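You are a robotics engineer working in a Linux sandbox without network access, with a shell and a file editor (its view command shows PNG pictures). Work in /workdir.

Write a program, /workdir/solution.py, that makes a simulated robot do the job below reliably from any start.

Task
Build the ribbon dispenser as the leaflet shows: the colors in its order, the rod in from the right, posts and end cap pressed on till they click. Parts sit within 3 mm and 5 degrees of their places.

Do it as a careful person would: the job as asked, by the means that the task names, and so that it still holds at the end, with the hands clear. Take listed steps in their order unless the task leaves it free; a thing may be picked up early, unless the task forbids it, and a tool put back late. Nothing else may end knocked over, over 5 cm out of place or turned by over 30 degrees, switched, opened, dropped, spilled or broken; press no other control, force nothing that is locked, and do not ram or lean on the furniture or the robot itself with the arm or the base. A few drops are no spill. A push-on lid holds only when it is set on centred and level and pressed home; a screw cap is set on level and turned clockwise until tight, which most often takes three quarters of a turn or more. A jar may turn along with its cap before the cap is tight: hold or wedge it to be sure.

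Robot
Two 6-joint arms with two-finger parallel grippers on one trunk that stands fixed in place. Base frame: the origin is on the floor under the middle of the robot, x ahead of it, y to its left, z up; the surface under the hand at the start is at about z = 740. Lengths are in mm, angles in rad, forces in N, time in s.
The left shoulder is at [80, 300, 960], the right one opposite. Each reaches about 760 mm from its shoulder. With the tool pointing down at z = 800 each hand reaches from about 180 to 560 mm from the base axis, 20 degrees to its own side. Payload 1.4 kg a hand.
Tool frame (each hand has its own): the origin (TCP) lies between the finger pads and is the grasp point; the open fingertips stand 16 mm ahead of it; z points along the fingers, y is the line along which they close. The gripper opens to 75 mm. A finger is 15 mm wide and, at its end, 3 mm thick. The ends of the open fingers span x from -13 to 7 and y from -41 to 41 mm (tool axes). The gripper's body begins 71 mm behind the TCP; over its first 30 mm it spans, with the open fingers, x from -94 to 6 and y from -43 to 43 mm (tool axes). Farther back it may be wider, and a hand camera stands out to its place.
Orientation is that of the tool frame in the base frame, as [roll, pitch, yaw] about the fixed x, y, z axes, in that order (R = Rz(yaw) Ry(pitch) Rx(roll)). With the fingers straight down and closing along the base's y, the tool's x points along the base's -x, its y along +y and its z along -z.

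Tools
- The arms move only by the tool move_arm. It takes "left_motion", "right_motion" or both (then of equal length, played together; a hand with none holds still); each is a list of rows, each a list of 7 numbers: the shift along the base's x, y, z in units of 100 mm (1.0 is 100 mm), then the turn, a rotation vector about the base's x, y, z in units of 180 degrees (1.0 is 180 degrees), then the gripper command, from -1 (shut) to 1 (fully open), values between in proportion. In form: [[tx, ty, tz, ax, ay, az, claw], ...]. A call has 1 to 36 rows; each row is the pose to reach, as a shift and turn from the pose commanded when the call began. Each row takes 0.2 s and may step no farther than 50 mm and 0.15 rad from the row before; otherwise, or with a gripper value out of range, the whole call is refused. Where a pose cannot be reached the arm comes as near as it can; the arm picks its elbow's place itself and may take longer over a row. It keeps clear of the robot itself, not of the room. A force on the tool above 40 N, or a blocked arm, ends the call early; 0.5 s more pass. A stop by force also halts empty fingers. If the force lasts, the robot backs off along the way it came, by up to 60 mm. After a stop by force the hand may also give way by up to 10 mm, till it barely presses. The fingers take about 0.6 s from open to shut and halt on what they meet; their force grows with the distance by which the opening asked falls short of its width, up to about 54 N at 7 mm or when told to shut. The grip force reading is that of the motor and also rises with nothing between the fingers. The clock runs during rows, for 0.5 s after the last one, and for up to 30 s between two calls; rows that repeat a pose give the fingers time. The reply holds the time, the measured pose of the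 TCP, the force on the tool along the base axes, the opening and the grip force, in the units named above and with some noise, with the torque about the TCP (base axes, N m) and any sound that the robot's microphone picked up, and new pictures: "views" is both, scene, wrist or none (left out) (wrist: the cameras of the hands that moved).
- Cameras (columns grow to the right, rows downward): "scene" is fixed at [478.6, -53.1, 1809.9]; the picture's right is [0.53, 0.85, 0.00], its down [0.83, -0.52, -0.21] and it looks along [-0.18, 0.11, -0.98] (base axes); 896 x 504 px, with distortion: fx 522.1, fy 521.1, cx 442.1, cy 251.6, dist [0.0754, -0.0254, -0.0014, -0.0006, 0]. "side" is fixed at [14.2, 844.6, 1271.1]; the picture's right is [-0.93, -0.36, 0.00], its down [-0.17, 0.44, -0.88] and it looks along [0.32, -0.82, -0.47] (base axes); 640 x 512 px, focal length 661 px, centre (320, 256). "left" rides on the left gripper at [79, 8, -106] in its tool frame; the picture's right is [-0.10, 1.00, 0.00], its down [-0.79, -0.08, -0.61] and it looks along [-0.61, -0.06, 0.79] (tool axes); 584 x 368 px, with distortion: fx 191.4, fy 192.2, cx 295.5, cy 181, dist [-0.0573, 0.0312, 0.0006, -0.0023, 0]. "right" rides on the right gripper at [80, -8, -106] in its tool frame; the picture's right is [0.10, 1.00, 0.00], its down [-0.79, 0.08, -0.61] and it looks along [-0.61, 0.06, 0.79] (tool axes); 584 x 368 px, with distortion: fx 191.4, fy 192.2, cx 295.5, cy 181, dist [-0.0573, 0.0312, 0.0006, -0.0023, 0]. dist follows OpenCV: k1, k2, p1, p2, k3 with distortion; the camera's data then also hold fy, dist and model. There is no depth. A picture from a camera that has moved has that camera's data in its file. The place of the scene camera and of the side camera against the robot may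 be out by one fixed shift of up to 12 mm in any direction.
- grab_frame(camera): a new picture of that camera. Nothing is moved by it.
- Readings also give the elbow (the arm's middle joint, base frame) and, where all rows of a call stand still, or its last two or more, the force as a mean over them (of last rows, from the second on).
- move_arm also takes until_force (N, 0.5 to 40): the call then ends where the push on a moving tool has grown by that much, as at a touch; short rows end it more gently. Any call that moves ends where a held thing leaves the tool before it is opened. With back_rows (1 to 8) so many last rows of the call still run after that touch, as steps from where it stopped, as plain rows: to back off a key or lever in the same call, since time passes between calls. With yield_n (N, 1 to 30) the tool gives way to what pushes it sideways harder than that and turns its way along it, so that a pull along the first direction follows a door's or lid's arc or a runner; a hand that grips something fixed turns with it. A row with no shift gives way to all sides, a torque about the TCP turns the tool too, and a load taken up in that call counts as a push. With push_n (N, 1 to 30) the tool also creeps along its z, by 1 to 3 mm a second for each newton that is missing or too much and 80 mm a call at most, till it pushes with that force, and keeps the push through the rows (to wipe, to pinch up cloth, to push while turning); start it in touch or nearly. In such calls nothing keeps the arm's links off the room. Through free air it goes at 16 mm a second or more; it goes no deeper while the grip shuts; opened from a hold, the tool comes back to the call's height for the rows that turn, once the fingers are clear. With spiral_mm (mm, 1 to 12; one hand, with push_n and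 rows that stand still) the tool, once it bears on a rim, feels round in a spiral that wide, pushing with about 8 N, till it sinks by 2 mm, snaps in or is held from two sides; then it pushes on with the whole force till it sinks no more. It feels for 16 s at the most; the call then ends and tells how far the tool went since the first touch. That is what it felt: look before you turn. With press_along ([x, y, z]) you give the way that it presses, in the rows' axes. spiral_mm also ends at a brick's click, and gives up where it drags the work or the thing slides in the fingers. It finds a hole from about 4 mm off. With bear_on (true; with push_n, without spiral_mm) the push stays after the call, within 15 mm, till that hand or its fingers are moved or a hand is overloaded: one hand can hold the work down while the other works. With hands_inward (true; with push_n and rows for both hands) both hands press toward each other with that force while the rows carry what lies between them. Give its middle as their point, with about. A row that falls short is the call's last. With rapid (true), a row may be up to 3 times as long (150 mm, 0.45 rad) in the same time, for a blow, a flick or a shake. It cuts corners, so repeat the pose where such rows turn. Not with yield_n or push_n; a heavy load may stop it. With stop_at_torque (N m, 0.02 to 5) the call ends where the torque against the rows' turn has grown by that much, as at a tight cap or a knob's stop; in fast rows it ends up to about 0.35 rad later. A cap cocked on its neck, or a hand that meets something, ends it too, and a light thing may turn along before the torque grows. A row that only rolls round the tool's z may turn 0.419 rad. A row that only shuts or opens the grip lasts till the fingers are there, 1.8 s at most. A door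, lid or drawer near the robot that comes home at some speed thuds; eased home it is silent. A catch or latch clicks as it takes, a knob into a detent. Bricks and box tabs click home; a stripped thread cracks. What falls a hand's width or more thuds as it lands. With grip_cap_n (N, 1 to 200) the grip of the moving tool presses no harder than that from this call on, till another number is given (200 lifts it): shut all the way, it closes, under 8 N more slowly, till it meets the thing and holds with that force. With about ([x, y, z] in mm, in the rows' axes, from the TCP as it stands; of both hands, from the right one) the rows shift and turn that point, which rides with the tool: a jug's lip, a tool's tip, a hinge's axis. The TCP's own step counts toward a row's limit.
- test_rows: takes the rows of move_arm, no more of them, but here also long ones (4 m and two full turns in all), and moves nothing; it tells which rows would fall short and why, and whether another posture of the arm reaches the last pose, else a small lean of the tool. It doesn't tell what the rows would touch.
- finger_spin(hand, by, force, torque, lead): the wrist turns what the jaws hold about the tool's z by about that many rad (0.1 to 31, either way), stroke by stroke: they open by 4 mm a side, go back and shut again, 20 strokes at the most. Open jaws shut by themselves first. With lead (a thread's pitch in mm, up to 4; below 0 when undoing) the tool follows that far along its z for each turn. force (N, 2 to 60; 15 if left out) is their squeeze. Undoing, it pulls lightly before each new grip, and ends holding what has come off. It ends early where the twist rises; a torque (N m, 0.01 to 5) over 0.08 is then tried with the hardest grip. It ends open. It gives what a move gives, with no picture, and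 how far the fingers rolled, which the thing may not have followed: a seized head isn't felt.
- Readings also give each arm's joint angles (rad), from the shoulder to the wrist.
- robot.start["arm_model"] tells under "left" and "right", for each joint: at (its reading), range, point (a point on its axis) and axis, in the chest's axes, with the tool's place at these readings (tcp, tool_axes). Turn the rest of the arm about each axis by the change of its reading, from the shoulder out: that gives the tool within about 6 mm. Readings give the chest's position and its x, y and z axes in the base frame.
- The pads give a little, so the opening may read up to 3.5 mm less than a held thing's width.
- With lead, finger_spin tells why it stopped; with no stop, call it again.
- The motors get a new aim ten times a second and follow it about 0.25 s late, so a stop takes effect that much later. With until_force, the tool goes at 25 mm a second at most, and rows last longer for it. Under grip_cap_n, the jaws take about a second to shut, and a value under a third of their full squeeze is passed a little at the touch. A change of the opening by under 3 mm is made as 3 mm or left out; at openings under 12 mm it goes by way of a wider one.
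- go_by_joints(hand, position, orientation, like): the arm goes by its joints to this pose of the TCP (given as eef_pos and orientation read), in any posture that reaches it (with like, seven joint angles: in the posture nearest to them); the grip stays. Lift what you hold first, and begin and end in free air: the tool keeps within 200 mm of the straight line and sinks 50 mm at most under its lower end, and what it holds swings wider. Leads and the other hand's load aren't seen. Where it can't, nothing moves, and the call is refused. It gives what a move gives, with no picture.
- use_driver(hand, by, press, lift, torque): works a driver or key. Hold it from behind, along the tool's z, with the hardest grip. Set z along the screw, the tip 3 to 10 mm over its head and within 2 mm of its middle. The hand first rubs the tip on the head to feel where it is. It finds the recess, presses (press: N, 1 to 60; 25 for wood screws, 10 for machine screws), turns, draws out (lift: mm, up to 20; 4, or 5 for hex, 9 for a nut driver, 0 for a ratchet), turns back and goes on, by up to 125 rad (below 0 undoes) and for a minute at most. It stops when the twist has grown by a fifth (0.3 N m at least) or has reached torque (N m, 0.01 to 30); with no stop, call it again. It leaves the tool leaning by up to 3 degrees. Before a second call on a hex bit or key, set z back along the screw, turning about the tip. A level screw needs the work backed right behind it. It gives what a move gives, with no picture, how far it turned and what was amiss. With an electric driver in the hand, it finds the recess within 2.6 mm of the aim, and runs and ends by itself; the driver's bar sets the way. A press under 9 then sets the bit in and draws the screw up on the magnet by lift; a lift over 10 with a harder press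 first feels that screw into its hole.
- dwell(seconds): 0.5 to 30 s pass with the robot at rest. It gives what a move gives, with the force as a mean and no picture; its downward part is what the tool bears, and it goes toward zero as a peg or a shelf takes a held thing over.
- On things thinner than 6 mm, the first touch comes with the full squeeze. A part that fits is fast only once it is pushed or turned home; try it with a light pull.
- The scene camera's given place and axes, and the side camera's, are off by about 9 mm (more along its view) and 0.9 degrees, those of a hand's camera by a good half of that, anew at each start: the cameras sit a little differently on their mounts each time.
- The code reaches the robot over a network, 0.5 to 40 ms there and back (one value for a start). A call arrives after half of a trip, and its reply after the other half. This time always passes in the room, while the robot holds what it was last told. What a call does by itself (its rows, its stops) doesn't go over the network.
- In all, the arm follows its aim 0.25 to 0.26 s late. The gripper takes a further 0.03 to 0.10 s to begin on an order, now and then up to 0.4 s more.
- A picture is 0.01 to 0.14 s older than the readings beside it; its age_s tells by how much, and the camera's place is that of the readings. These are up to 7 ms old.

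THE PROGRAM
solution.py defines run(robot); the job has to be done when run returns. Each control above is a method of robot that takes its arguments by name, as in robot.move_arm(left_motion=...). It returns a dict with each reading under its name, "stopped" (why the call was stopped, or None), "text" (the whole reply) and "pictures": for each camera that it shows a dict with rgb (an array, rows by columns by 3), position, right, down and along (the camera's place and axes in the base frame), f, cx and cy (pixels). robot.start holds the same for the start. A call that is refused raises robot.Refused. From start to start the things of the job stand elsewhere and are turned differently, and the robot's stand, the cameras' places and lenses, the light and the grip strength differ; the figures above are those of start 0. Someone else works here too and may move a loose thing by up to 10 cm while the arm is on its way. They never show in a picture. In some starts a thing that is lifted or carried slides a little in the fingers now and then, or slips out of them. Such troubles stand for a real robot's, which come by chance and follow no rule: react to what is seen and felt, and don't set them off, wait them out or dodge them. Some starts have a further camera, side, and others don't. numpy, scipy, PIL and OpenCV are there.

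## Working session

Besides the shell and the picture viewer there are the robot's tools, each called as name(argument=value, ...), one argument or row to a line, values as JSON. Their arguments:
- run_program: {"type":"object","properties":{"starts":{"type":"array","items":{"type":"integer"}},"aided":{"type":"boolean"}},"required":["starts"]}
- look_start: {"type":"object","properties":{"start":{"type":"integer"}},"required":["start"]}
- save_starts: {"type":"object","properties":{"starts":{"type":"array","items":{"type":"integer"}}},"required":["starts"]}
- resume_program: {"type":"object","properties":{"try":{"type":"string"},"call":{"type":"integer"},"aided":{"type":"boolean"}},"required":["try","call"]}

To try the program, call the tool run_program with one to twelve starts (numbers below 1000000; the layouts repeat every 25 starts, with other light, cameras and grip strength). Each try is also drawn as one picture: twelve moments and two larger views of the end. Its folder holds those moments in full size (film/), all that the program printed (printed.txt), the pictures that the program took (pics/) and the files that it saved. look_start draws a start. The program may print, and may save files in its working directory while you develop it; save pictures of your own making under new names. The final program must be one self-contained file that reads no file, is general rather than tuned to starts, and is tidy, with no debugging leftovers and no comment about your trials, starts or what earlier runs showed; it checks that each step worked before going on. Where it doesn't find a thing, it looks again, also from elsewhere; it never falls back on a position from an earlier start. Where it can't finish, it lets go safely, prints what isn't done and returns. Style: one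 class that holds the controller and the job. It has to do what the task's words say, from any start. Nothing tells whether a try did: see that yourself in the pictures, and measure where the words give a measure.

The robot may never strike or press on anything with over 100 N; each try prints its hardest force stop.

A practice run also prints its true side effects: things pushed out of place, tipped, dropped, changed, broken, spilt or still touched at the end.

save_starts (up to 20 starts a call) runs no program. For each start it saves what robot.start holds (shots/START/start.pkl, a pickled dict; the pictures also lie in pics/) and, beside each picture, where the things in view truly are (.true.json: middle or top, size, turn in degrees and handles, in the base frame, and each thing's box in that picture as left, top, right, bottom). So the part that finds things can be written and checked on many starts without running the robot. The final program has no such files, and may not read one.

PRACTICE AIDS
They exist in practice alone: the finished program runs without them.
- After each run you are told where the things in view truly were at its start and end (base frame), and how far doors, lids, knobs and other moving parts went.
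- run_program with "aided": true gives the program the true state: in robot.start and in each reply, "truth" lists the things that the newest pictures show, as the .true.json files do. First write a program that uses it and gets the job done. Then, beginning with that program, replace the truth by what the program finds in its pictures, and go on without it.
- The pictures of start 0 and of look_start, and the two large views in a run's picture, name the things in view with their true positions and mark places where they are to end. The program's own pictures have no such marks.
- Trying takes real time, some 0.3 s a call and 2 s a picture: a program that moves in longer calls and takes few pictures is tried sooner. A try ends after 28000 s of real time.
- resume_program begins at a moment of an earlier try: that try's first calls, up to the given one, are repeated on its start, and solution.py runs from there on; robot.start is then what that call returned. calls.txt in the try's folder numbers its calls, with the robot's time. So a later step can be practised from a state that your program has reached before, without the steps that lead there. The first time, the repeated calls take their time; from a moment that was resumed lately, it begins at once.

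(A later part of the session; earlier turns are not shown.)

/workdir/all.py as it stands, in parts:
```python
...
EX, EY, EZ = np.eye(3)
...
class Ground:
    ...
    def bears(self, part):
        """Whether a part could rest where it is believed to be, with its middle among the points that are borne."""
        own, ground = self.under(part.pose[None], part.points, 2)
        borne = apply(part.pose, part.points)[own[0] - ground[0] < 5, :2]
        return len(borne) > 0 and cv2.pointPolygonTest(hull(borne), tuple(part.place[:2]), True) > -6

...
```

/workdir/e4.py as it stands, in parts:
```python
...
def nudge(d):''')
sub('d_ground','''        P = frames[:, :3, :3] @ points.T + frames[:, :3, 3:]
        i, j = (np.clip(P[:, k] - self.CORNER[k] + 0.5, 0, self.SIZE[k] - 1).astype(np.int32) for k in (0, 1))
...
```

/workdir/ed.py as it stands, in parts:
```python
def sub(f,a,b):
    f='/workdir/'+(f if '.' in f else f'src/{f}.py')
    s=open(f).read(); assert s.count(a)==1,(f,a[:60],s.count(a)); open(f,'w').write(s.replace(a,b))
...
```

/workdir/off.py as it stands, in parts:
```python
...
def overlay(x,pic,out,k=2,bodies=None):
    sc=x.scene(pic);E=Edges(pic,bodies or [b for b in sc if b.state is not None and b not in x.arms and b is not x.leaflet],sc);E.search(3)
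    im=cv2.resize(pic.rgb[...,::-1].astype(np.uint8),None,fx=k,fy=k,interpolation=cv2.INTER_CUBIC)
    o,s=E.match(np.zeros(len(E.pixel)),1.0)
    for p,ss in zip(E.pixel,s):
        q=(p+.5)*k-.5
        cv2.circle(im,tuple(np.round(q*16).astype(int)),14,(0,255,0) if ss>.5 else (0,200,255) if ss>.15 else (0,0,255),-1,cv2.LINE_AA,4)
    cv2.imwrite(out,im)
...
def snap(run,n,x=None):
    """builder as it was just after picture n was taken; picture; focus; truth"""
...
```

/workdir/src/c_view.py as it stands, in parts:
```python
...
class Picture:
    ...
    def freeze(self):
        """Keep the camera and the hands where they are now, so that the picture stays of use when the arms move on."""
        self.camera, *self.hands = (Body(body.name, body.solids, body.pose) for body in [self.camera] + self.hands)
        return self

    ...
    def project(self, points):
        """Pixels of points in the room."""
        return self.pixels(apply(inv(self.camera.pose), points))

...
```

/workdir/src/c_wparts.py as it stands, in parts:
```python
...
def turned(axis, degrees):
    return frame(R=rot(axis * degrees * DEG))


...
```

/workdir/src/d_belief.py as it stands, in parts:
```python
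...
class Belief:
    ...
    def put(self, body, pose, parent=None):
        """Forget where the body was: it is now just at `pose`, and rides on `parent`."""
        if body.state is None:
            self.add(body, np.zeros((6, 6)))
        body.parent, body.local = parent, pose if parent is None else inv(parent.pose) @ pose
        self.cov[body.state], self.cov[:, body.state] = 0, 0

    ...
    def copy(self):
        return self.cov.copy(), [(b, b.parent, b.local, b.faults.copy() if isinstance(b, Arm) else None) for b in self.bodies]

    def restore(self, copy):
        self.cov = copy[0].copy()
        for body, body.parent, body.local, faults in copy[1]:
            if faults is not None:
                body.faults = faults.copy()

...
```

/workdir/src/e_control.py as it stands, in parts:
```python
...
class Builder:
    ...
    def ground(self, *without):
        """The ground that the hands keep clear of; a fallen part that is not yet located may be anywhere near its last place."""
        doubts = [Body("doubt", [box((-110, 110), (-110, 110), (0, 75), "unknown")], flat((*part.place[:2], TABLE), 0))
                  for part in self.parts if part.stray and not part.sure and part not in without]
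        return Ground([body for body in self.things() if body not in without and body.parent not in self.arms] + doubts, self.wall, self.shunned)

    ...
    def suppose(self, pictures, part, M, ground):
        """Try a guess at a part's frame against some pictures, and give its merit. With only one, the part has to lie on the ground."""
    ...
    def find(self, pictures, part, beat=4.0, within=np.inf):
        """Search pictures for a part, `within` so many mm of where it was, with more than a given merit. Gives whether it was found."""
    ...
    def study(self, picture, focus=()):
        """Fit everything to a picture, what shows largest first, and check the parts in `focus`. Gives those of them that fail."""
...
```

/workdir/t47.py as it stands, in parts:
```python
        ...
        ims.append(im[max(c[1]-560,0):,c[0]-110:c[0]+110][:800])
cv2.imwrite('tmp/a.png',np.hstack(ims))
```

```bash
cd /workdir && cat src/f_job.py && cat xlib.py
```

```text
    def press(self, arm, seat):
        """Press the held part home with growing force until it clicks; the other hand holds against it if it holds the rod."""
        way, other = self.thrust(seat), self.other(arm)

        def push(force):
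            self.push({arm: way * force} | ({other: -way * (force + 1.5)} if other.held else {}))

        for force in range(4, 33, 4):
            push(force)
            if seat.clicked:
                break
        push(0)
        seat.presses += 1

    # ------------------------------------------------------------ the job

    def site(self):
        """Where the base is to stand: facing the robot, near both arms, with room to be turned."""
        spots = grid(np.arange(self.edge + 65, 620, 4), np.arange(-160, 240, 4))
        cramp = np.maximum(np.hypot(*BASE_HALF) + 14 - self.ground(self.base).space(spots), 0)
        return flat((*spots[np.argmin(np.linalg.norm(spots - (390, 10), axis=1) + 12 * cramp)], TABLE), -np.pi / 2)

    def place_base(self):
        """Slide the base to its site, then turn it there, with new grips as the arms' reach asks for them."""
        for _ in range(6):
            self.locate(self.base)
            site, now = self.site(), self.base.pose
            shift, turn = site[:3, 3] - now[:3, 3], wrap(yaw_of(site) - yaw_of(now))
            if np.linalg.norm(shift) < 25 and abs(turn) < 7 * DEG:
                return
            slide = [shifted(now, t * shift) for t in spaced(0, 1, 20 / np.linalg.norm(shift))[1:]] if np.linalg.norm(shift) > 10 else []
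            swing = [(slide or [now])[-1] @ turned(EZ, angle) for angle in spaced(0, turn / DEG, 12)[1:]]
            ground, options = self.ground(self.base), []
            for arm in self.arms:
                costs = np.array([ground.costs(arm, pose @ self.base.grips, 35, 39) for pose in [now] + slide + swing])
                for hold, cost in zip(self.base.grips, costs.T):
                    steps = int(np.cumprod(np.isfinite(cost)).sum())
                    if steps > 1:
                        options.append((cost[:steps].mean() + cost[0] - steps, steps - 1, arm, hold))
            if not options:
                raise Halt("no hand can move the base")
            _, steps, arm, hold = min(options, key=lambda option: option[0])
            self.take(arm, self.base, hold, 35, 4)
            for poses in (slide[:steps], swing[:max(steps - len(slide), 0)]):
                self.drag(arm, [pose @ hold for pose in poses])
            self.leave_base(arm)
            self.look(arm, self.base)
        raise Halt("the base could not be brought to face the robot")

    def drag(self, arm, frames):
        """Move a hand that holds the base through the frames, with the pull that the base's friction is felt to take."""
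        last = arm.pose
        for M in frames + frames[-1:]:
            self.play({arm: self.lead(arm, self.line(arm, M, 10, last))})
            arm.load = -np.r_[self.reply[arm.name + "_contact_force"], self.reply[arm.name + "_torque"]] * (1, 1, 0, 0, 0, 1)
            last = M
            if np.linalg.norm(arm.load[:3]) > 22:
                raise Halt("the base sticks")
        if frames:
            self.relax(arm)

    def leave_base(self, arm):
        self.let_go(arm, 4, flat((*self.base.place[:2], TABLE), yaw_of(self.base.pose)))

    def lay_out(self):
        """The seats of the parts, in the leaflet's order."""
        self.seats = (
            [Seat("divider", self.dividers, (x, SLOT_Y, SLOT_FLOOR + DIVIDER_HALF[2]), (0.3, 0.5), -EZ, [BASE_TOP - SLOT_FLOOR]) for x in SLOT_X]
            + [Seat(colour + " spool", [self.spools[colour]], (x, SLOT_Y, REST_Z), ((2, 0.4, 0.3), 1), -EZ, [47], drop=9.5)
               for colour, x in zip(self.order, BAY_X)]
            + [Seat("rod", [self.rod], (-1, SLOT_Y, REST_Z), ((3, 0.4, 0.2), 0.15), -EX, list(SLOT_X[::-1] + ROD_HALF + 1), 1.5, arms=["right"]),
               Seat("end cap", [self.cap], (-102, SLOT_Y, REST_Z), ((1.5, 0.5, 0.4), 0.5), EX, [14], 0.7, clicks=True, arms=["left"])]
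            + [Seat("post", self.posts, (x, PEG_Y, BASE_TOP + POST_HALF), ((0.2, 0.2, 0.8), 0.5), -EZ, [PEG_TOP - BASE_TOP], clicks=True)
               for x in PEG_X]
            + [Seat("bar", [self.bar], (0, PEG_Y, BASE_TOP + POST_HALF + POST_SHOULDER + BAR_HALF[2]), (0.5, 0.5), -EZ, [10])])

    def seat_of(self, part):
        return next(seat for seat in self.seats if part in seat.parts)

    def hold_rod(self):
        """Hold the rod by its head, lightly pushed home."""
        arm, seat = self.right, self.seat_of(self.rod)
        way = self.base.pose[:3, :3] @ seat.way
        cost, turn = self.ground(self.rod).holds(arm, self.rod, [self.rod.pose], self.FREE_SPARE + 4, way)
        j = np.argmin(cost + 99 * self.rod.demerits)
        if np.isinf(cost[j]):
            raise Halt("the rod's head is out of reach")
        self.take(arm, self.rod, self.rod.turns[turn[j]] @ self.rod.grips[j], 2 * HEAD_R, self.FREE_SPARE + 4)
        arm.seat = seat
        self.push({arm: 3 * way})

    def leave_rod(self):
        """Let go of the rod with its head against the last divider."""
        arm = self.right
        for force in (4, 1.5):
            self.push({arm: force * self.base.pose[:3, :3] @ arm.seat.way})
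        self.let_go(arm, self.FREE_SPARE, seat=arm.seat)

    def regrip(self, arm, seat):
        """The hand that is to put a held part into its seat, and its frame there; the part changes hands if it has to."""
        part = arm.held
        self.rise(arm)
        for hand in (arm, self.other(arm)):
            if hand is arm or self.hand_over(arm, seat):
                cost, _, planned = self.delivery(hand, [self.course(seat)], self.FREE_SPARE, self.thrust(seat))
                if cost < 6 + 6 * (hand is not arm) and hand.name in seat.arms:
                    return hand, planned
        self.put_aside(part.parent)
        raise Halt(f"the {part.name} was held awkwardly")

    def fit(self, seat):
        """Bring a part to its seat, put it in, and see that it sits."""
        for part in self.parts:
            if part is self.base or part.stray:
                self.locate(part)
        arm, planned, engaged = next((arm for arm in self.arms if arm.held in seat.parts), None), None, False
        if arm is None:
            spare = [part for part in seat.parts if not self.seated(part)]
            part = min(spare, key=lambda part: (part.lost, np.linalg.norm(part.place - apply(self.base.pose, seat.local[:3, 3]))))
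            arm, hold, width, planned = self.prepare(part, seat)
            engaged = self.engaged(part, seat)
            self.take(arm, part, hold, width, self.FREE_SPARE if engaged else self.PICK_SPARE)
        part = arm.held
        if planned is None:
            arm, planned = self.regrip(arm, seat)
        if not engaged:
            seat.clicked, on_base = False, inv(self.base.pose) @ planned
            self.rise(arm)
            self.travel(arm, self.carry(arm, planned, self.course(seat)[0]))
            self.look(arm, self.base, part)
            if np.linalg.norm((self.base.pose @ on_base - planned)[:3, 3]) > 20:
                raise Halt("the base has been moved")
            if not seat.way[2]:
                self.glide(arm, self.carry(arm, planned, self.course(seat)[0]), 10)
        if part is self.cap:
            self.hold_rod()
        self.insert(arm, seat, planned)
        if seat.clicks:
            self.press(arm, seat)
        self.let_go(arm, self.FREE_SPARE, seat=seat)
        if part is self.cap:
            self.leave_rod()
        if not seat.clicked and part is not self.rod:
            self.study(self.shoot(arm.camera), [self.base, part])
            self.locate(part)
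            shift, turn = self.misfit(part, seat)
            if shift > 2.5 + np.max(seat.rattle[0]) or turn > 6 or seat.clicks and (seat.presses < 3 or shift > 2):
                raise Halt(f"the {part.name} does not sit right")
        seat.part = part

    def inspect(self):
        """Look at the dispenser from both sides."""
        self.locate(self.base)
        for seat in self.seats:
            self.belief.loosen(seat.part, seat.part.play(*seat.rattle, self.base.pose @ seat.local))
        for arm in self.arms:
            if picture := self.view(apply(self.base.pose, (-50 * arm.side, SLOT_Y, 82)), [arm]):
                self.study(picture, [self.base] + [seat.part for seat in self.seats])

    def play_taken(self, seat):
        """How far a part sits to the right of its seat's middle."""
        return apply(inv(self.base.pose), seat.part.place)[0] - seat.local[0, 3]

    def centre(self, seat):
        """Ease a spool to the middle of its bay: the fingertips feel for the dividers' tops, then close just short of holding it."""
        part, width, across, options = seat.part, 2 * SPOOL_HALF, self.base.pose[:3, 0], []
        ground, halfway = self.ground(*self.spools.values()), shifted(part.pose, -across * self.play_taken(seat) / 2)
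        for arm in self.arms:
            cost, turn = ground.holds(arm, part, [halfway], self.FREE_SPARE)
            cost[part.widths != width] = np.inf
            j = cost.argmin()
            options.append((cost[j], arm, inv(part.pose) @ halfway @ part.turns[turn[j]] @ part.grips[j]))
        cost, arm, hold = min(options, key=lambda option: option[0])
        if np.isinf(cost):
            raise Halt(f"the {part.name} is out of reach")
        M = self.reach(arm, part, hold, width, self.FREE_SPARE)
        self.glide(arm, shifted(M, -5.5 * EZ), 2, False)
        aside = across @ (M[:3, 3] - apply(self.base.pose, seat.local[:3, 3])) + 0.2 * self.play_taken(seat)
        M = shifted(M, EZ * (arm.place[2] + 1.8 - M[2, 3]) - aside * across)
        self.glide(arm, M, 1, False)
        self.home_in(arm, M, (2.5, 0.7, 1.0))
        self.grip(arm, width + 1)
        self.settle(part, seat)
        self.let_go(arm, self.FREE_SPARE)

    def push_rod_home(self):
        self.hold_rod()
        self.leave_rod()

    def recover(self, patience):
        """After a mishap: get the hands into free air. They put down what they hold once it has seen more mishaps than `patience`."""
        if any(arm.held for arm in self.arms):
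            self.call("dwell", seconds=0.5)
        for arm in filter(self.emptied, self.arms):
            part, seat, arm.held, arm.seat = arm.held, arm.seat, None, None
            if seat and seat.holds():
                self.settle(part, seat)
            else:
                self.belief.put(part, part.pose)
                part.lost, part.sure, part.stray = True, False, not part.level
        for arm in self.arms:
            part, seat = arm.held, arm.seat
            if seat or arm.load.any():
                self.relax(arm)
            if part is self.base:
                self.leave_base(arm)
            elif seat and seat.holds():
                self.let_go(arm, self.FREE_SPARE, seat=seat)
            elif seat:
                out = max(seat.gates[0] + 15 - self.offset(part, seat)[0], 5) * self.base.pose[:3, :3] @ -seat.way
                self.glide(arm, shifted(arm.pose, out), 8, False)
                arm.seat = None
            if arm.astray:
                self.glide(arm, shifted(self.above(arm, arm.pose, self.ground()), 15 * EZ), 10, False)
                self.jump(arm, arm.q)
        for arm in self.arms:
            arm.mishaps += 1
            if arm.held and (arm.mishaps > patience or self.confused):
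                arm.mishaps = 0
                self.put_aside(arm)
        if self.confused and self.seats:
            self.calibrate()

    def attempt(self, step, *arguments, tries=8):
        """Do a step, trying again after each mishap."""
        for _ in range(tries):
            try:
                self.recover(2 if step == self.fit else 0)
                return step(*arguments)
            except Halt as mishap:
                trouble = mishap
        raise trouble

    def build(self):
        for arm in self.arms:
            self.attempt(self.jump, arm, arm.readings_for(self.parking(arm)))
        self.attempt(self.survey)
        self.lay_out()
        self.assemble()

    def assemble(self):
        if not any(seat.part for seat in self.seats):
            self.attempt(self.place_base)
        for seat in self.seats:
            if not seat.part:
                if self.rod in seat.parts:
                    for post, peg in zip(self.posts, self.seats[-3:-1]):
                        self.attempt(self.prepare, post, peg)
                self.attempt(self.fit, seat)
        self.tidy()

    def tidy(self):
        """The spools and the rod have play along the rod: bring each near the middle of its place."""
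        for _ in range(3):
            self.attempt(self.inspect)
            loose = [seat for seat in self.seats if seat.drop and abs(self.play_taken(seat)) > 1.75]
            for seat in loose:
                with contextlib.suppress(Halt):
                    self.attempt(self.centre, seat, tries=2)
            if not loose:
                break
        if self.play_taken(self.seat_of(self.cap)) > 1.7:
            with contextlib.suppress(Halt):
                self.attempt(self.push_rod_home, tries=2)

    def withdraw(self):
        """Leave the hands empty and clear of everything. A part that cannot be put aside is let go just above what is under it."""
        for arm in self.arms:
            for _ in range(2):
                try:
                    self.attempt(self.park, arm, tries=3)
                    break
                except Halt:
                    with contextlib.suppress(Halt):
                        self.glide(arm, shifted(arm.pose, -EZ * (self.headroom(arm, [arm.pose], self.ground())[0] + 14)), 5, False)
                        self.let_go(arm, self.PICK_SPARE)

    def run(self):
        """Do the job, and tell what is not done."""
        try:
            self.build()
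        except Halt as trouble:
            print(f"Stopped, because {trouble}.")
        self.withdraw()
        undone = [seat.name for seat in self.seats if not seat.part or np.any(np.greater(self.misfit(seat.part, seat), (4, 12)))]
        print("Not done: " + (", ".join(undone) or "anything") if undone or not self.seats else "The dispenser is built.")


import pickle,time,traceback,os,glob,sys,builtins
np.set_printoptions(precision=1,suppress=True,linewidth=170)
LOG=open('log.txt','w')
def say(*a): print(*a,file=LOG,flush=True)
def d6(d): return np.r_[d[:3],d[3:]/DEG]
def overlay(pic,E,k=2):
    im=cv2.resize(pic.rgb[...,::-1].astype(np.uint8),None,fx=k,fy=k,interpolation=cv2.INTER_CUBIC)
    o,s=E.match(np.zeros(len(E.pixel)),1.0)
    for p,ss in zip(E.pixel,s):
        q=(p+.5)*k-.5
        cv2.circle(im,tuple(np.round(q*16).astype(int)),14,(0,255,0) if ss>.5 else (0,200,255) if ss>.15 else (0,0,255),-1,cv2.LINE_AA,4)
    return im
class Spy:
    def __init__(s,r): s.r=r;s.start=r.start;s.n=0;s.note(r.start.get('truth') or []);s.Refused=r.Refused
    def note(s,T):
        old=s.__dict__.setdefault('seen',{});s.latest={}
        for t in T:
            c=np.array(t['centre']);L=old.setdefault(t['name'],[])
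            if not any(np.abs(c-p).max()<1.5 for p in L):
                if s.n>12 and 'divider' not in t['name']: say('        truth',t['name'],c.astype(int).tolist(),t.get('yaw'),t.get('tilt'))
                L.append(c)
    def __getattr__(s,name):
        def call(**k):
            r=s.last=getattr(s.r,name)(**k);s.n+=1
            if r.get('truth'): s.note(r['truth'])
            odd=[l for l in r['text'].split('\n') if name!='grab_frame' and not l.startswith(('stops so far','left_','right_','time_s','chest','left joints','right joints','truth')) and l.strip()]
            if odd: say('   !',s.n,' | '.join(odd)[:300])
            return r
        return call
def nm(o):
    if isinstance(o,(Body,Seat)): return o.name
    if isinstance(o,np.ndarray) and o.shape==(4,4):
        return '<%d %d %d|yaw %d lean %d side %d>'%(*o[:3,3],np.arctan2(-o[0,1],o[1,1])/DEG,np.arctan2(-o[2,0],-o[2,2])/DEG,np.arcsin(np.clip(o[2,1],-1,1))/DEG)
    if isinstance(o,(float,np.floating)): return '%.1f'%o
    if isinstance(o,(tuple,list)): return '('+' '.join(map(nm,o[:6]))+')'
    if isinstance(o,np.ndarray) and o.size>6 or isinstance(o,(Picture,dict)): return '.'
    return str(o)
SC=[]
def spy_see(f):
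    def g(self,picture,bodies,scene,*a,**k):
        r=f(self,picture,bodies,scene,*a,**k)
        if r[1]>=FEW_EDGES and 'limit' not in k: SC.append(f'{bodies[0].name[:4]}{r[0]*10:.0f}')
        return r
    return g
Belief.see=spy_see(Belief.see)
def light(s):
    idx={id(b):i for i,b in enumerate(s.belief.bodies)}
    return dict(cov=s.belief.cov.astype(np.float64),bodies=[(b.name,b.state,idx.get(id(b.parent)),b.local,{k:(v.copy() if isinstance(v,np.ndarray) else v) for k,v in vars(b).items() if k in('lost','sure','stray','faults','slack','q','width','opening')}) for b in s.belief.bodies],
      held=[a.held and s.parts.index(a.held) for a in s.arms],parts=[idx[id(p)] for p in s.parts],order=s.order,edge=s.edge,wall=s.wall,seated=[t.part and s.parts.index(t.part) for t in s.seats])
class X(Builder):
    shots=0
    def shoot(s,camera):
        s.shots+=1;p=super().shoot(camera);r=s.robot.last;d=dict(r['pictures'][camera.name]);d['rgb']=cv2.imencode('.png',np.asarray(d['rgb']))[1];p.number=s.shots
        pickle.dump((light(s),camera.name,d,r.get('truth'),dict(s.robot.latest)),open(f'snap{s.shots:03d}.pkl','wb'));return p
    def dump(s,picture):
        sc=s.scene(picture);E=Edges(picture,[b for b in sc if b.state is not None and b not in s.arms and b is not s.leaflet]+[picture.hands[1]],sc)
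        if not len(E.pixel): return
        E.search(3)
        cv2.imwrite(f'v{picture.number:03d}.jpg',overlay(picture,E))
    def study(s,picture,focus=()):
        SC.clear();r=super().study(picture,focus);s.dump(picture)
        pickle.dump([s.parts.index(p) for p in focus],open(f'snap{picture.number:03d}.pkl','ab'))
        say(f'    v{s.shots} {picture.camera.name[0]} [{",".join(p.name[:4] for p in focus)}]',' '.join(SC),'MISSED '+r[0].name if r else '');return r
    def suppose(s,*a):
        r=super().suppose(*a);s.merits.append(round(r));return r
    merits=[]
    def find(s,pictures,part,*a):
        t=time.process_time();r=super().find(pictures,part,*a);[s.dump(p) for p in pictures]
        say(f'    v{s.shots} find{len(pictures)}',part.name,r,part.place,'z',part.pose[:3,2].round(2).tolist(),'x',part.pose[:3,0].round(2).tolist(),'%.1fs'%(time.process_time()-t),sorted(set(s.merits))[::-1][:3],[round(v) for v in a if v<1e4]);s.merits.clear();return r
    def offset(s,part,seat):
        r=super().offset(part,seat)
        if part.parent in s.arms and sys._getframe(1).f_code.co_name=='insert' and getattr(s,'lastoff',0)!=r[0]: s.lastoff=r[0];say('      off %.1f'%r[0],r[1],'F',np.array(s.reply[part.parent.name+'_contact_force']))
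        return r
    def misfit(s,part,seat):
        if sys._getframe(1).f_code.co_name=='engaged': return super().misfit(part,seat)
        H=s.base.pose@seat.local;G=part.nearest(H,part.pose);Rb=s.base.pose[:3,:3]
        say('    misfit',seat.name,Rb.T@(part.place-H[:3,3]),Rb.T@rotvec(part.pose[:3,:3]@G[:3,:3].T)/DEG,'doubt',d6(s.belief.doubt(part,s.base)))
        return super().misfit(part,seat)
    def grip(s,arm,o):
        super().grip(arm,o)
        if o==31: say('    centre',arm.width,arm.place,s.reply[arm.name+'_contact_force'])
        if o==0: say('    shut',arm.width,s.reply[arm.name+'_grip_force'])
    def play(s,aims,**k):
        super().play(aims,**k)
        if sys._getframe(1).f_code.co_name in('push','drag'): say('      ',[(a.name[0],a.place.round(1).tolist(),s.reply[a.name+'_contact_force'],s.reply[a.name+'_torque']) for a in aims])
    def attempt(s,step,*a,**k):
        r=s.robot;s.robot=None;pic=s.__dict__.pop('pic',None)
        pickle.dump((s.__dict__|{'reply':None},r.n),open(f'state{r.n:04d}.pkl','wb'));s.robot=r
        return super().attempt(step,*a,**k)
def traced(name):
    f=getattr(X,name)
    def g(s,*a,**k):
        t=time.process_time()
        if name not in('plan','misfit','site','vantage','meeting'): say(f'{s.robot.n} {s.reply["time_s"]:.0f}s {name}',*map(nm,a))
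        try: r=f(s,*a,**k)
        except Halt as e:
            if name=='build': say('FAILED',e)
            if name in('fit','place_base','recover','prepare','inspect','centre','push_rod_home'): say('HALT',e)
            raise
        if name in('plan','misfit','site','vantage','meeting'): say(f'  {name} ->',nm(r),'%.1fs'%(time.process_time()-t))
        return r
    setattr(X,name,g)
for n in 'hand_over calibrate put_aside pinpoint fit inspect centre push_rod_home place_base prepare take set_down insert press park plan site vantage meeting'.split(): traced(n)
def refresh(x):
    for k,v in dict(shunned=[],credible=65.,confused=False).items(): x.__dict__.setdefault(k,v)
    for p in x.parts:
        f={'base':base,'divider':divider,'rod':rod,'end cap':cap,'post':post,'bar':bar,'spool board':lambda:Part('spool board',spool_board_shape()),'rod board':lambda:Part('rod board',rod_board_shape())}.get(p.name) or (lambda:spool(p.name.split()[0]))
        p.__dict__.update({k:v for k,v in vars(f()).items() if k not in('parent','local','state','lost','sure','stray','doubted','refuted') or k not in vars(p)})
    for b in x.belief.bodies+x.hands+[x.trunk,x.leaflet]: b.__dict__.setdefault('plate',False)
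    x.trunk.solids,x.leaflet.solids=trunk_shape(),leaflet_shape()
    for a in x.arms:
        n=Arm(a.name,a.side);a.__dict__.update({k:v for k,v in vars(n).items() if k not in vars(a) or k=='solids'})
        for f,g in zip(a.fingers,n.fingers): f.solids=g.solids
def run(robot):
    import types
    m=types.ModuleType(__name__);m.__dict__.update(globals());sys.modules[__name__]=m
    if robot.start['time_s']>0:
        x=X.__new__(X);src=open('/workdir/resume.txt').read().strip();d,n=pickle.load(open(src,'rb'));x.__dict__.update(d);x.robot=Spy(robot);x.robot.n=n;x.reply=robot.start
        say('resumed',src)
        refresh(x)
        old=[s.part for s in x.seats];x.lay_out()
        for s,p in zip(x.seats,old): s.part=p
    else: x=X(Spy(robot))
    try:
        if robot.start['time_s']>0: X.build=X.assemble
        traced('build');x.run()
    except Exception: say('CRASH',traceback.format_exc()[-1500:]);print(traceback.format_exc()[-150:])
    [s.part and x.misfit(s.part,s) for s in x.seats];say('END',sum(bool(s.part) for s in x.seats),x.shots,'pictures, cpu',round(time.process_time()),'odd',[round(a.oddness()) for a in x.arms])
```

```bash
cd /workdir && cat t48.py && cat off.py && cat ed.py && cat lh.sh ev.sh && timeout 500 python3 t48.py 032_start8 14
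```

```text
from off import *
import re
run=sys.argv[1];n=int(sys.argv[2]);ps=[]
for k in (n-2,n-1,n):
    x,p,focus,truth=snap(run,k);x.study(p);ps.append(p.freeze())
d=[d for d in x.parts if d.stray and not d.sure][0];ms=[];sp=x.suppose
def spy(*a):
    r=sp(*a);ms.append((round(r),tuple(d.pose[:3,2].round(1).tolist())));return r
x.suppose=spy;x.find(ps,d,12,90);print(sorted(set(ms[:-9]))[::-1][:30:3]);print(ms[-9:])
"""offline: load a state pickle with the current code"""
import sys,types,pickle,os,glob,time
code=''.join(open(f).read() for f in sorted(glob.glob('/workdir/src/*.py')))
m=types.ModuleType('<run_path>');exec(compile(code,'all.py','exec'),m.__dict__);sys.modules['<run_path>']=m
open('/workdir/all.py','w').write(code)
globals().update({k:v for k,v in m.__dict__.items() if not k.startswith('__')})
np.set_printoptions(precision=2,suppress=True,linewidth=170)
def nm(o):
    return '<%d %d %d|yaw %d lean %d side %d>'%(*o[:3,3],np.arctan2(-o[0,1],o[1,1])/DEG,np.arctan2(-o[2,0],-o[2,2])/DEG,np.arcsin(np.clip(o[2,1],-1,1))/DEG)
_x=open('/workdir/xlib.py').read();exec(_x[_x.index('def refresh'):_x.index('def run(')])
def load(path):
    x=Builder.__new__(Builder);d,n=pickle.load(open(path,'rb'));x.__dict__.update(d)
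    refresh(x)
    old=[s.part for s in x.seats];x.order and x.lay_out()
    for s,p in zip(x.seats,old): s.part=p
    return x
import json
def pic(path,camera=None,hands=()):
    d=json.load(open(path+'.json'));d['rgb']=cv2.imread(path+'.png')[...,::-1];return Picture(d,camera,hands)
def nominal_mount(run,arm):
    """camera pose in the read tool frame"""
    import glob
    d=pickle.load(open('/workdir/shots/%d/start.pkl'%int(run.split('start')[1]),'rb'))
    T=frame(d[arm.name+'_eef_pos'],Rotation.from_euler('xyz',d[arm.name+'_orientation']).as_matrix())
    return inv(T)@Picture(d['pictures'][arm.name]).pose
def pose_arm(x,run,arm,p):
    x.belief.moved(arm,joints(arm.side,p.pose@inv(nominal_mount(run,arm))))
def d6(d): return np.r_[d[:3],d[3:]/DEG]
def overlay(x,pic,out,k=2,bodies=None):
    sc=x.scene(pic);E=Edges(pic,bodies or [b for b in sc if b.state is not None and b not in x.arms and b is not x.leaflet],sc);E.search(3)
    im=cv2.resize(pic.rgb[...,::-1].astype(np.uint8),None,fx=k,fy=k,interpolation=cv2.INTER_CUBIC)
    o,s=E.match(np.zeros(len(E.pixel)),1.0)
    for p,ss in zip(E.pixel,s):
        q=(p+.5)*k-.5
        cv2.circle(im,tuple(np.round(q*16).astype(int)),14,(0,255,0) if ss>.5 else (0,200,255) if ss>.15 else (0,0,255),-1,cv2.LINE_AA,4)
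    cv2.imwrite(out,im)
class Fake:
    def __init__(s,n): s.start=pickle.load(open('/workdir/shots/%d/start.pkl'%n,'rb'))
def snap(run,n,x=None):
    """builder as it was just after picture n was taken; picture; focus; truth"""
    f=open(f'/workdir/runs/{run}/snap{n:03d}.pkl','rb');L,cam,d,truth,_=pickle.load(f)
    try: focus=pickle.load(f)
    except EOFError: focus=[]
    if x is None:
        r=Fake(int(run.split('start')[1])%25)
        if 'side' not in [b[0] for b in L['bodies']]: r.start['pictures'].pop('side',None)
        else: r.start['pictures'].setdefault('side',r.start['pictures']['scene'])
        x=Builder(r)
    B=x.belief
    if len(L['bodies'])>len(B.bodies): B.put(x.leaflet,np.eye(4))
    B.cov=L['cov'].copy()
    for b,(name,state,par,local,v) in zip(B.bodies,L['bodies']):
        assert b.name==name,(b.name,name);b.parent=None if par is None else B.bodies[par];b.local=local;b.__dict__.update({k:(w.copy() if isinstance(w,np.ndarray) else w) for k,w in v.items()})
    for a,h in zip(x.arms,L['held']): a.held=None if h is None else x.parts[h];a.set_width(a.width)
    x.order,x.edge,x.wall=L['order'],L['edge'],L['wall']
    if L['seated']:
        x.lay_out()
        for s,k in zip(x.seats,L['seated']): s.part=None if k is None else x.parts[k]
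    d=dict(d);d['rgb']=cv2.imdecode(d['rgb'],1);c=(x.cameras|{a.name:a.camera for a in x.arms})[cam]
    return x,Picture(d,c,x.hands),[x.parts[k] for k in focus],truth
def sub(f,a,b):
    f='/workdir/'+(f if '.' in f else f'src/{f}.py')
    s=open(f).read(); assert s.count(a)==1,(f,a[:60],s.count(a)); open(f,'w').write(s.replace(a,b))
def between(f,a,b,new):
    f='/workdir/'+(f if '.' in f else f'src/{f}.py')
    s=open(f).read(); assert s.count(a)==1,(f,a,s.count(a)); i=s.index(a); j=s.index(b,i+1) if b else len(s); open(f,'w').write(s[:i]+new+s[j:])
#!/bin/sh
# lh.sh run from-pattern lines : terse log of a recovery
awk -v p="$2" 'p==""||$0~p{f=1} f' runs/$1/log.txt | grep -v "^    v[0-9]* [lrs] \[.*[0-9] *$\|vantage\|park\|^       \[\| prepare \| fit \|pinpoint\|find1 .* False\|^      off\|misfit\|meeting ->" | sed 's/yaw //g; s/lean //g; s/side //g; s/ z \[.*\] x \[[^]]*\]//; s/; the commanded pose.*//; s/ divider//g; s/\.[0-9] / /g; s/  */ /g' | cut -c1-${W:-120} | head -${3:-60}
#!/bin/sh
# ev.sh NNN : troubles of each start of a run
for d in runs/$1_start*; do echo "== $d $(grep -h '^END' $d/log.txt) adj:$(grep -c ' centre ' $d/log.txt) pin:$(grep -c ' pinpoint ' $d/log.txt) cal:$(grep -c ' calibrate' $d/log.txt) sets:$(grep -c ' set_down ' $d/log.txt)"; grep -h "HALT\|FAILED\|CRASH\|INJECT\|GAVE\|   !" $d/log.txt | grep -v "heard: snap\|heard: click" | cut -c1-130 | awk '!s[$0]++' | head -${2:-8}; done
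[(848, (-0.1, 1.0, -0.0)), (840, (-0.1, 1.0, -0.0)), (835, (-0.1, 1.0, -0.0)), (831, (-0.1, 1.0, -0.0)), (660, (1.0, 0.0, -0.1)), (605, (-1.0, -0.0, 0.1)), (479, (-0.0, 0.9, -0.4)), (0, (1.0, 0.1, 0.1)), (0, (1.0, -0.0, -0.1)), (0, (0.9, 0.1, -0.5))]
[(0, (1.0, 0.1, 0.2)), (0, (0.1, -1.0, 0.0)), (549, (-1.0, -0.1, -0.2)), (0, (1.0, 0.1, -0.0)), (0, (0.1, -1.0, 0.0)), (0, (-1.0, -0.0, -0.1)), (0, (1.0, 0.0, -0.1)), (0, (0.1, -1.0, 0.0)), (0, (-1.0, -0.0, 0.1))]
```

```bash
cd /workdir && cat > t49.py <<'E'
from off import *
run=sys.argv[1];n=int(sys.argv[2]);ps=[]
for k in (n-2,n-1,n):
    x,p,focus,truth=snap(run,k);x.study(p);ps.append(p.freeze())
print([ (t['centre'],t.get('yaw'),t.get('tilt')) for t in truth if 'divider' in t['name']])
d=[d for d in x.parts if d.stray and not d.sure][0]
g=x.ground(d);before=x.belief.copy()
x.find(ps,d,12,90);best=d.pose;print(best)
ims=[]
for M in (best,best@turned(EX,180)):
    x.belief.restore(before);x.belief.put(d,M);row=[]
    for p in ps:
        overlay(x,p,'tmp/o.png',3,[d]);im=cv2.imread('tmp/o.png');c=(p.project(d.place)*3).astype(int)
        im=cv2.copyMakeBorder(im,200,200,200,200,0);row.append(im[c[1]:c[1]+400,c[0]:c[0]+400])
    ims.append(np.hstack(row))
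    x.belief.restore(before)
    see=x.belief.see
    def spy(*a,**k):
        r=see(*a,**k);print('   ',np.round(r,2),d.place);return r
    x.belief.see=spy;print(x.suppose(ps,d,M,g),g.bears(d));del x.belief.see
cv2.imwrite('tmp/a.png',np.vstack(ims))
E
rm -f tmp/a.png; python3 t49.py 032_start8 14
```

```text
[([291.0, 472.0, 779.0], -85.0, 0), ([296.0, 426.0, 779.0], -85.0, 0), ([300.0, 381.0, 779.0], -85.0, 0), ([304.0, 335.0, 779.0], -85.0, 0), ([413.0, 128.0, 776.0], -91.0, 90)]
[[ -0.    -1.    -0.06 415.98]
 [ -0.02  -0.06   1.   124.98]
 [ -1.     0.01  -0.02 775.53]
 [  0.     0.     0.     1.  ]]
    [  0.64 109.99] [415.8  125.49 776.67]
    [  0.67 108.87] [415.94 125.57 776.7 ]
    [ 0.66 61.55] [416.19 124.83 775.1 ]
    [ 0.69 90.52] [416.02 124.99 775.58]
    [  0.65 109.98] [415.74 125.49 776.81]
    [ 0.66 62.1 ] [416.07 124.86 775.24]
    [ 0.7  91.09] [415.96 124.99 775.5 ]
837.3286706855372 True
    [  0.82 117.45] [415.49 125.39 777.29]
    [  0.8  118.09] [415.26 125.47 777.72]
    [ 0.8  63.14] [415.9  124.87 775.55]
    [ 0.81 93.54] [415.89 124.92 775.53]
    [  0.81 117.41] [415.56 125.34 777.07]
    [ 0.81 62.56] [415.95 124.81 775.53]
    [ 0.82 93.58] [415.92 124.89 775.54]
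0.0 False
```

View /workdir/tmp/a.png

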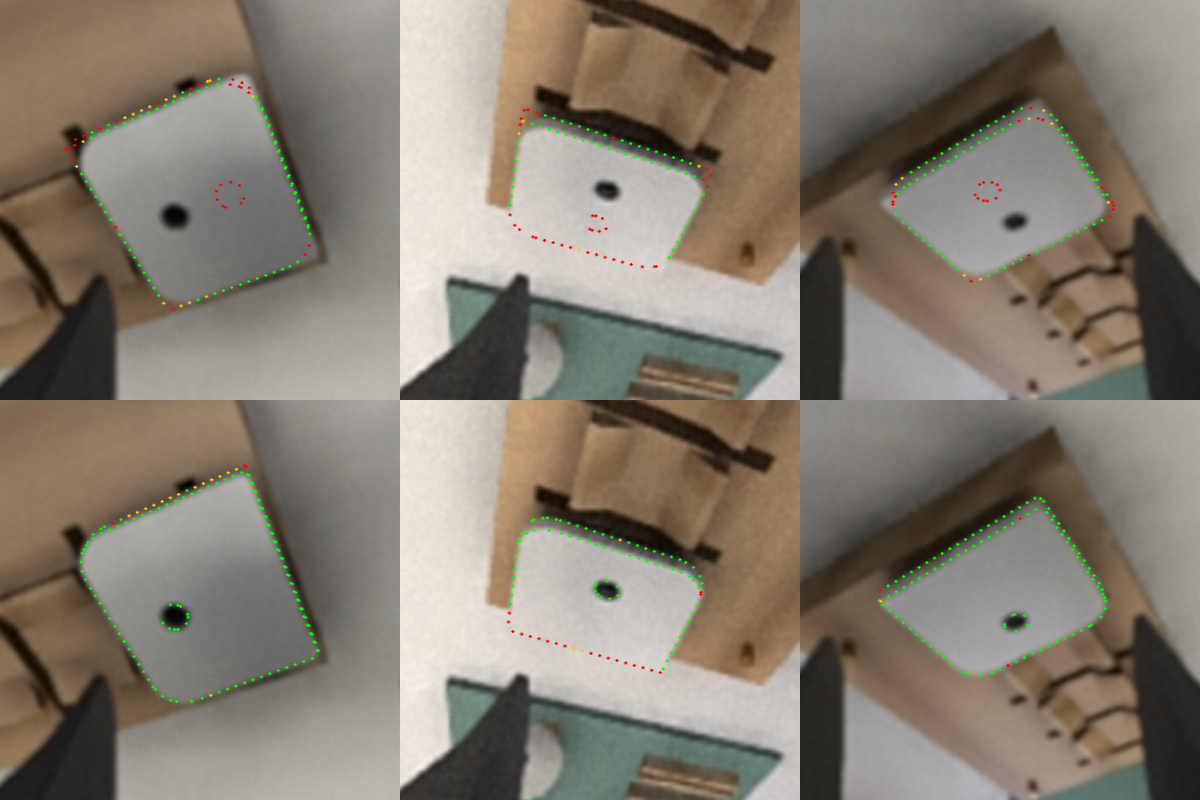

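```bash
cd /workdir && python3 - <<'E'
from ed import *
sub('d_ground',"[own[0] - ground[0] < 5, :2]","[own[0] - ground[0] < 8, :2]")
E
python3 t48.py 032_start8 14; W=110 ./lh.sh 032_start18 "" 90
```

```text
[(955, (0.1, -1.0, 0.0)), (950, (0.1, -1.0, 0.0)), (947, (0.1, -1.0, 0.0)), (943, (0.1, -1.0, 0.0)), (939, (0.1, -1.0, 0.0)), (933, (0.1, -1.0, -0.0)), (841, (-0.1, 1.0, -0.0)), (837, (-0.1, 1.0, -0.0)), (832, (-0.1, 1.0, -0.0)), (711, (-1.0, -0.1, -0.0))]
[(544, (-1.0, -0.1, -0.2)), (833, (-0.1, 1.0, -0.0)), (0, (1.0, 0.1, 0.2)), (0, (-1.0, -0.1, 0.0)), (832, (-0.1, 1.0, -0.0)), (0, (1.0, 0.1, -0.0)), (0, (-1.0, -0.0, 0.1)), (834, (-0.1, 1.0, -0.0)), (0, (1.0, 0.0, -0.1))]
0 0s build
 v1 s [] 
 v1 find1 rod board True [ 448 -307 740. ] 2.2s [1802, 1564, 0] []
 v1 find1 spool board True [402 327 740. ] 2.4s [876, 0] []
 v1 find1 base True [472 16 740. ] 1.1s [985, 822, 0] []
 v1 find1 post True [ 371 -327 756.1] 1.0s [26, 24, 20] []
 v1 find1 post True [ 357 -264 756. ] 0.9s [21, 20, 14] []
3 2s calibrate
 v4 find1 spool board True [400 334 740. ] 4.1s [2162, 0] [1937]
12 37s place_base
 site -> <390 8 740|-90 -180 0> 0.0s
12 37s take right base <63 17 34|90 10 0> 35 4
 shut 35 53.8
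 truth dispenser base [457, 17, 758] -129 0
 truth dispenser base [439, 9, 758] -129 0
 truth dispenser base [415, 3, 758] -128 0
 truth dispenser base [398, 1, 758] -128 0
 truth dispenser base [388, 1, 758] -128 0
 truth dispenser base [397, -1, 758] -121 0
 truth dispenser base [403, 4, 758] -110 0
 truth dispenser base [405, 6, 758] -102 0
 site -> <390 8 740|-90 -180 0> 0.0s
 plan -> (left <0 0 21|90 0 0> 6 <424 89 806|0 0 0> None) 0.0s
33 66s take left <0 0 21|90 0 0> 6 16
 shut 5 53.8
INJECTED at [425. 81. 844.] row 12 width 0.0
HALT injected drop
 v10 find1 True [424 88 797.1] 3.3s [48, 0, -3] []
 v13 find3 True [425 90 784.4] 11.9s [431, 430, 429] [12, 90]
 plan -> (left <0 0 21|-90 0 0> 6 <424 89 806|0 0 0> None) 0.1s
57 134s take left <0 0 21|-90 0 0> 6 9
 shut 5 53.9
61 152s insert left <424 89 806|0 0 0>
 plan -> (left <0 0 21|90 0 0> 6 <424 47 806|0 0 0> None) 0.0s
65 156s take left <0 0 21|90 0 0> 6 16
 shut 5 53.6
 ! 72 heard: thud
INJECTED at [424. 125. 893.] row 9 width 0.0
HALT injected drop
 v19 find1 True [409 152 743.1] 2.9s [40, 33, 28] []
 v22 find3 True [409 151 742.7] 10.8s [85, 83, 79] [12, 90]
 plan -> (left <-14 0 6|180 -90 0> 70 None None) 2.0s
88 212s take left <-14 0 6|180 -90 0> 70 16
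 shut 68 54.1
94 239s hand_over left
 shut 5 53.8
109 267s insert right <419 47 802|0 30 0>
 plan -> (left <0 -1 20|90 10 0> 6 <422 5 805|0 10 0> None) 0.1s
126 289s take left <0 -1 20|90 10 0> 6 16
 shut 5 54.2
134 306s insert left <422 5 805|0 10 0>
 plan -> (left <0 -1 20|90 10 0> 6 <421 -36 805|0 10 0> None) 0.1s
152 332s take left <0 -1 20|90 10 0> 6 16
 shut 5 54.0
 truth pink ribbon spool [464, 303, 776] 179 90
 truth green ribbon spool [463, 239, 776] 179 90
INJECTED at [457. 218. 903.] row 8 width 0.0
HALT injected drop
 v46 find1 True [407 266 771.9] 3.1s [269, 265, 261] []
 v49 find3 True [408. 266 772. ] 12.6s [1131, 1129, 1127] [12, 90]
HALT no hand can take the
HALT no hand can take the
HALT no hand can take the
HALT no hand can take the
HALT no hand can take the
HALT no hand can take the
HALT no hand can take the
HALT no hand can take the
HALT no hand can take the
HALT no hand can take the
HALT no hand can take the
HALT no hand can take the
HALT no hand can take the
HALT no hand can take the
GAVE UP no hand can take the [('divider', array([408., 267., 772.]))]
 plan -> (left <0 -3 20|90 20 0> 6 <419 -78 805|0 20 0> None) 0.0s
171 365s take left <0 -3 20|90 20 0> 6 16
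 shut 5 53.7
INJECTED at [417. -90. 891.] row 17 width 0.0
HALT injected drop
 v51 find1 True [568 -32 743.2] 2.5s [12, 8, 4] []
 truth dispenser leaflet [785, 6, 873] -98 0
 v54 find3 True [569 -32 742.6] 8.8s [80, 75, 71] [12, 90]
 plan -> (right <-12 0 -25|180 -120 0> 70 None None) 1.0s
192 436s take right <-12 0 -25|180 -120 0> 70 16
 shut 68 54.0
198 462s hand_over right
199 462s put_aright
200 464s set_down right <621 -266 790|-99 0 24> <634 -254 768|80 59 -25> True
HALT the was held awkwardly
```

```bash
cd /workdir && rm -f tmp/a.png; python3 - <<'E'
import cv2,numpy as np
ims=[cv2.resize(cv2.imread(f'runs/032_start18/v{n:03d}.jpg'),None,fx=.6,fy=.6,interpolation=cv2.INTER_AREA) for n in (47,48)]
cv2.imwrite('tmp/a.png',np.hstack(ims))
E
ls runs/032_start18/state*
```

```text
runs/032_start18/state0000.pkl
runs/032_start18/state0001.pkl
runs/032_start18/state0002.pkl
runs/032_start18/state0012.pkl
runs/032_start18/state0033.pkl
runs/032_start18/state0065.pkl
runs/032_start18/state0126.pkl
runs/032_start18/state0152.pkl
runs/032_start18/state0171.pkl
```

View /workdir/tmp/a.png

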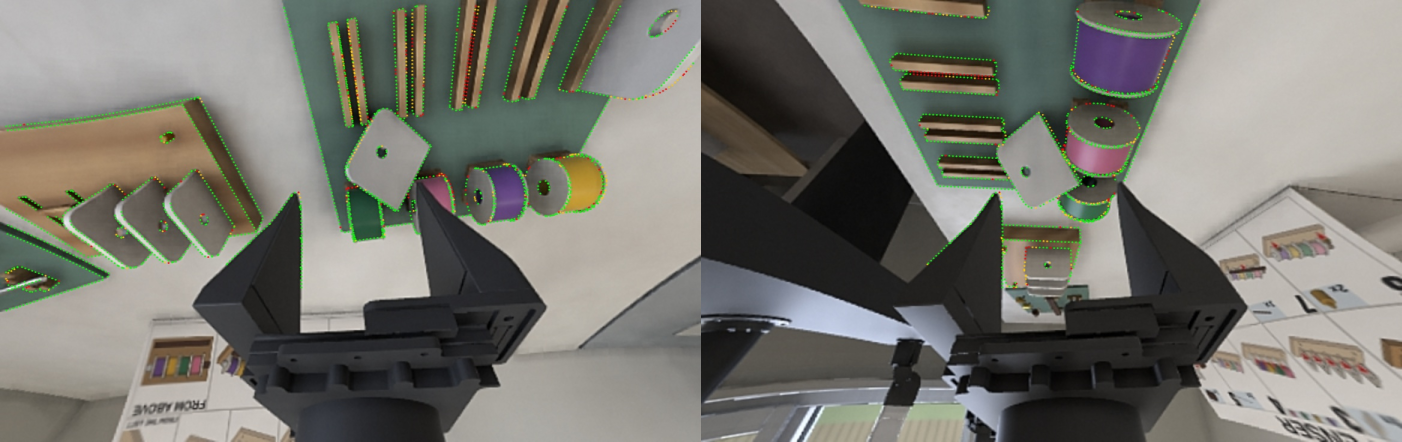

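```bash
cd /workdir && for d in runs/0*_start*; do if [ -f $d/log.txt ] && ! grep -q INJECT $d/log.txt; then n=$(grep -c "slipped\|left the\|leaves\|no longer" $d/log.txt); t=$(grep -c "heard: thud" $d/log.txt); e=$(grep -h "^END" $d/log.txt | cut -c1-7); r=$(grep -c resumed $d/log.txt); echo "$(basename $d) slip=$n thud=$t $e r=$r"; fi; done | awk '$2!="slip=0"||$3!="thud=0"{print} {n++} END{print n}'
```

```text
009_start23 slip=2 thud=0  r=0
020_start1 slip=2 thud=0 END 4 4 r=0
020_start8 slip=2 thud=0 END 12  r=0
021_start1 slip=2 thud=0 END 2 2 r=0
021_start17 slip=0 thud=1 END 6 1 r=0
021_start8 slip=2 thud=0 END 4 4 r=0
027_start16 slip=2 thud=0 END 14  r=0
027_start21 slip=2 thud=0 END 14  r=0
028_start21 slip=4 thud=0 END 14  r=1
62
```

```bash
cd /workdir && for d in 020_start1 020_start8 021_start1 021_start8 027_start16 027_start21 028_start21 021_start17; do echo == $d; grep -B14 -m1 "slipped\|left the\|thud" runs/$d/log.txt | grep " take \| insert \|set_down\|slipped\|left the\|thud" | tail -3 | cut -c1-200; done
```

```text
== 020_start1
59 99s insert left divider <472 55 805|yaw 3 lean 10 side 0>
66 108s take left divider <0 -3 20|yaw 90 lean 20 side 0> 6 16
   ! 71 stopped in row 5 (left hand): the held thing left the tool; the commanded pose is now the measured one
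== 020_start8
293 496s take left post <0 3 4|yaw -75 lean 19 side 0> 16 16
   ! 299 stopped in row 5 (left hand): the held thing left the tool; the commanded pose is now the measured one
== 021_start1
58 100s insert left divider <487 48 805|yaw -1 lean 20 side 0>
66 109s take left divider <0 -3 20|yaw 90 lean 20 side 0> 6 16
   ! 72 stopped in row 8 (left hand): the held thing left the tool; the commanded pose is now the measured one
== 021_start8
150 230s take left divider <0 -1 20|yaw 90 lean 10 side 0> 6 16
   ! 156 stopped in row 18 (left hand): the held thing left the tool; the commanded pose is now the measured one
== 027_start16
59 110s take left divider <0 0 21|yaw 90 lean 0 side 0> 6 16
67 124s insert left divider <392 40 805|yaw 1 lean 0 side 0>
   ! 68 stopped in row 3 (left hand): the held thing left the tool; the commanded pose is now the measured one
== 027_start21
384 723s take left pink spool <-1 4 39|yaw 89 lean 0 side 0> 30 9
   ! 390 stopped in row 2 (left hand): the held thing left the tool; the commanded pose is now the measured one
== 028_start21
   ! 396 stopped in row 5 (left hand): the held thing left the tool; the commanded pose is now the measured one
== 021_start17
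   ! 281 heard: thud
```

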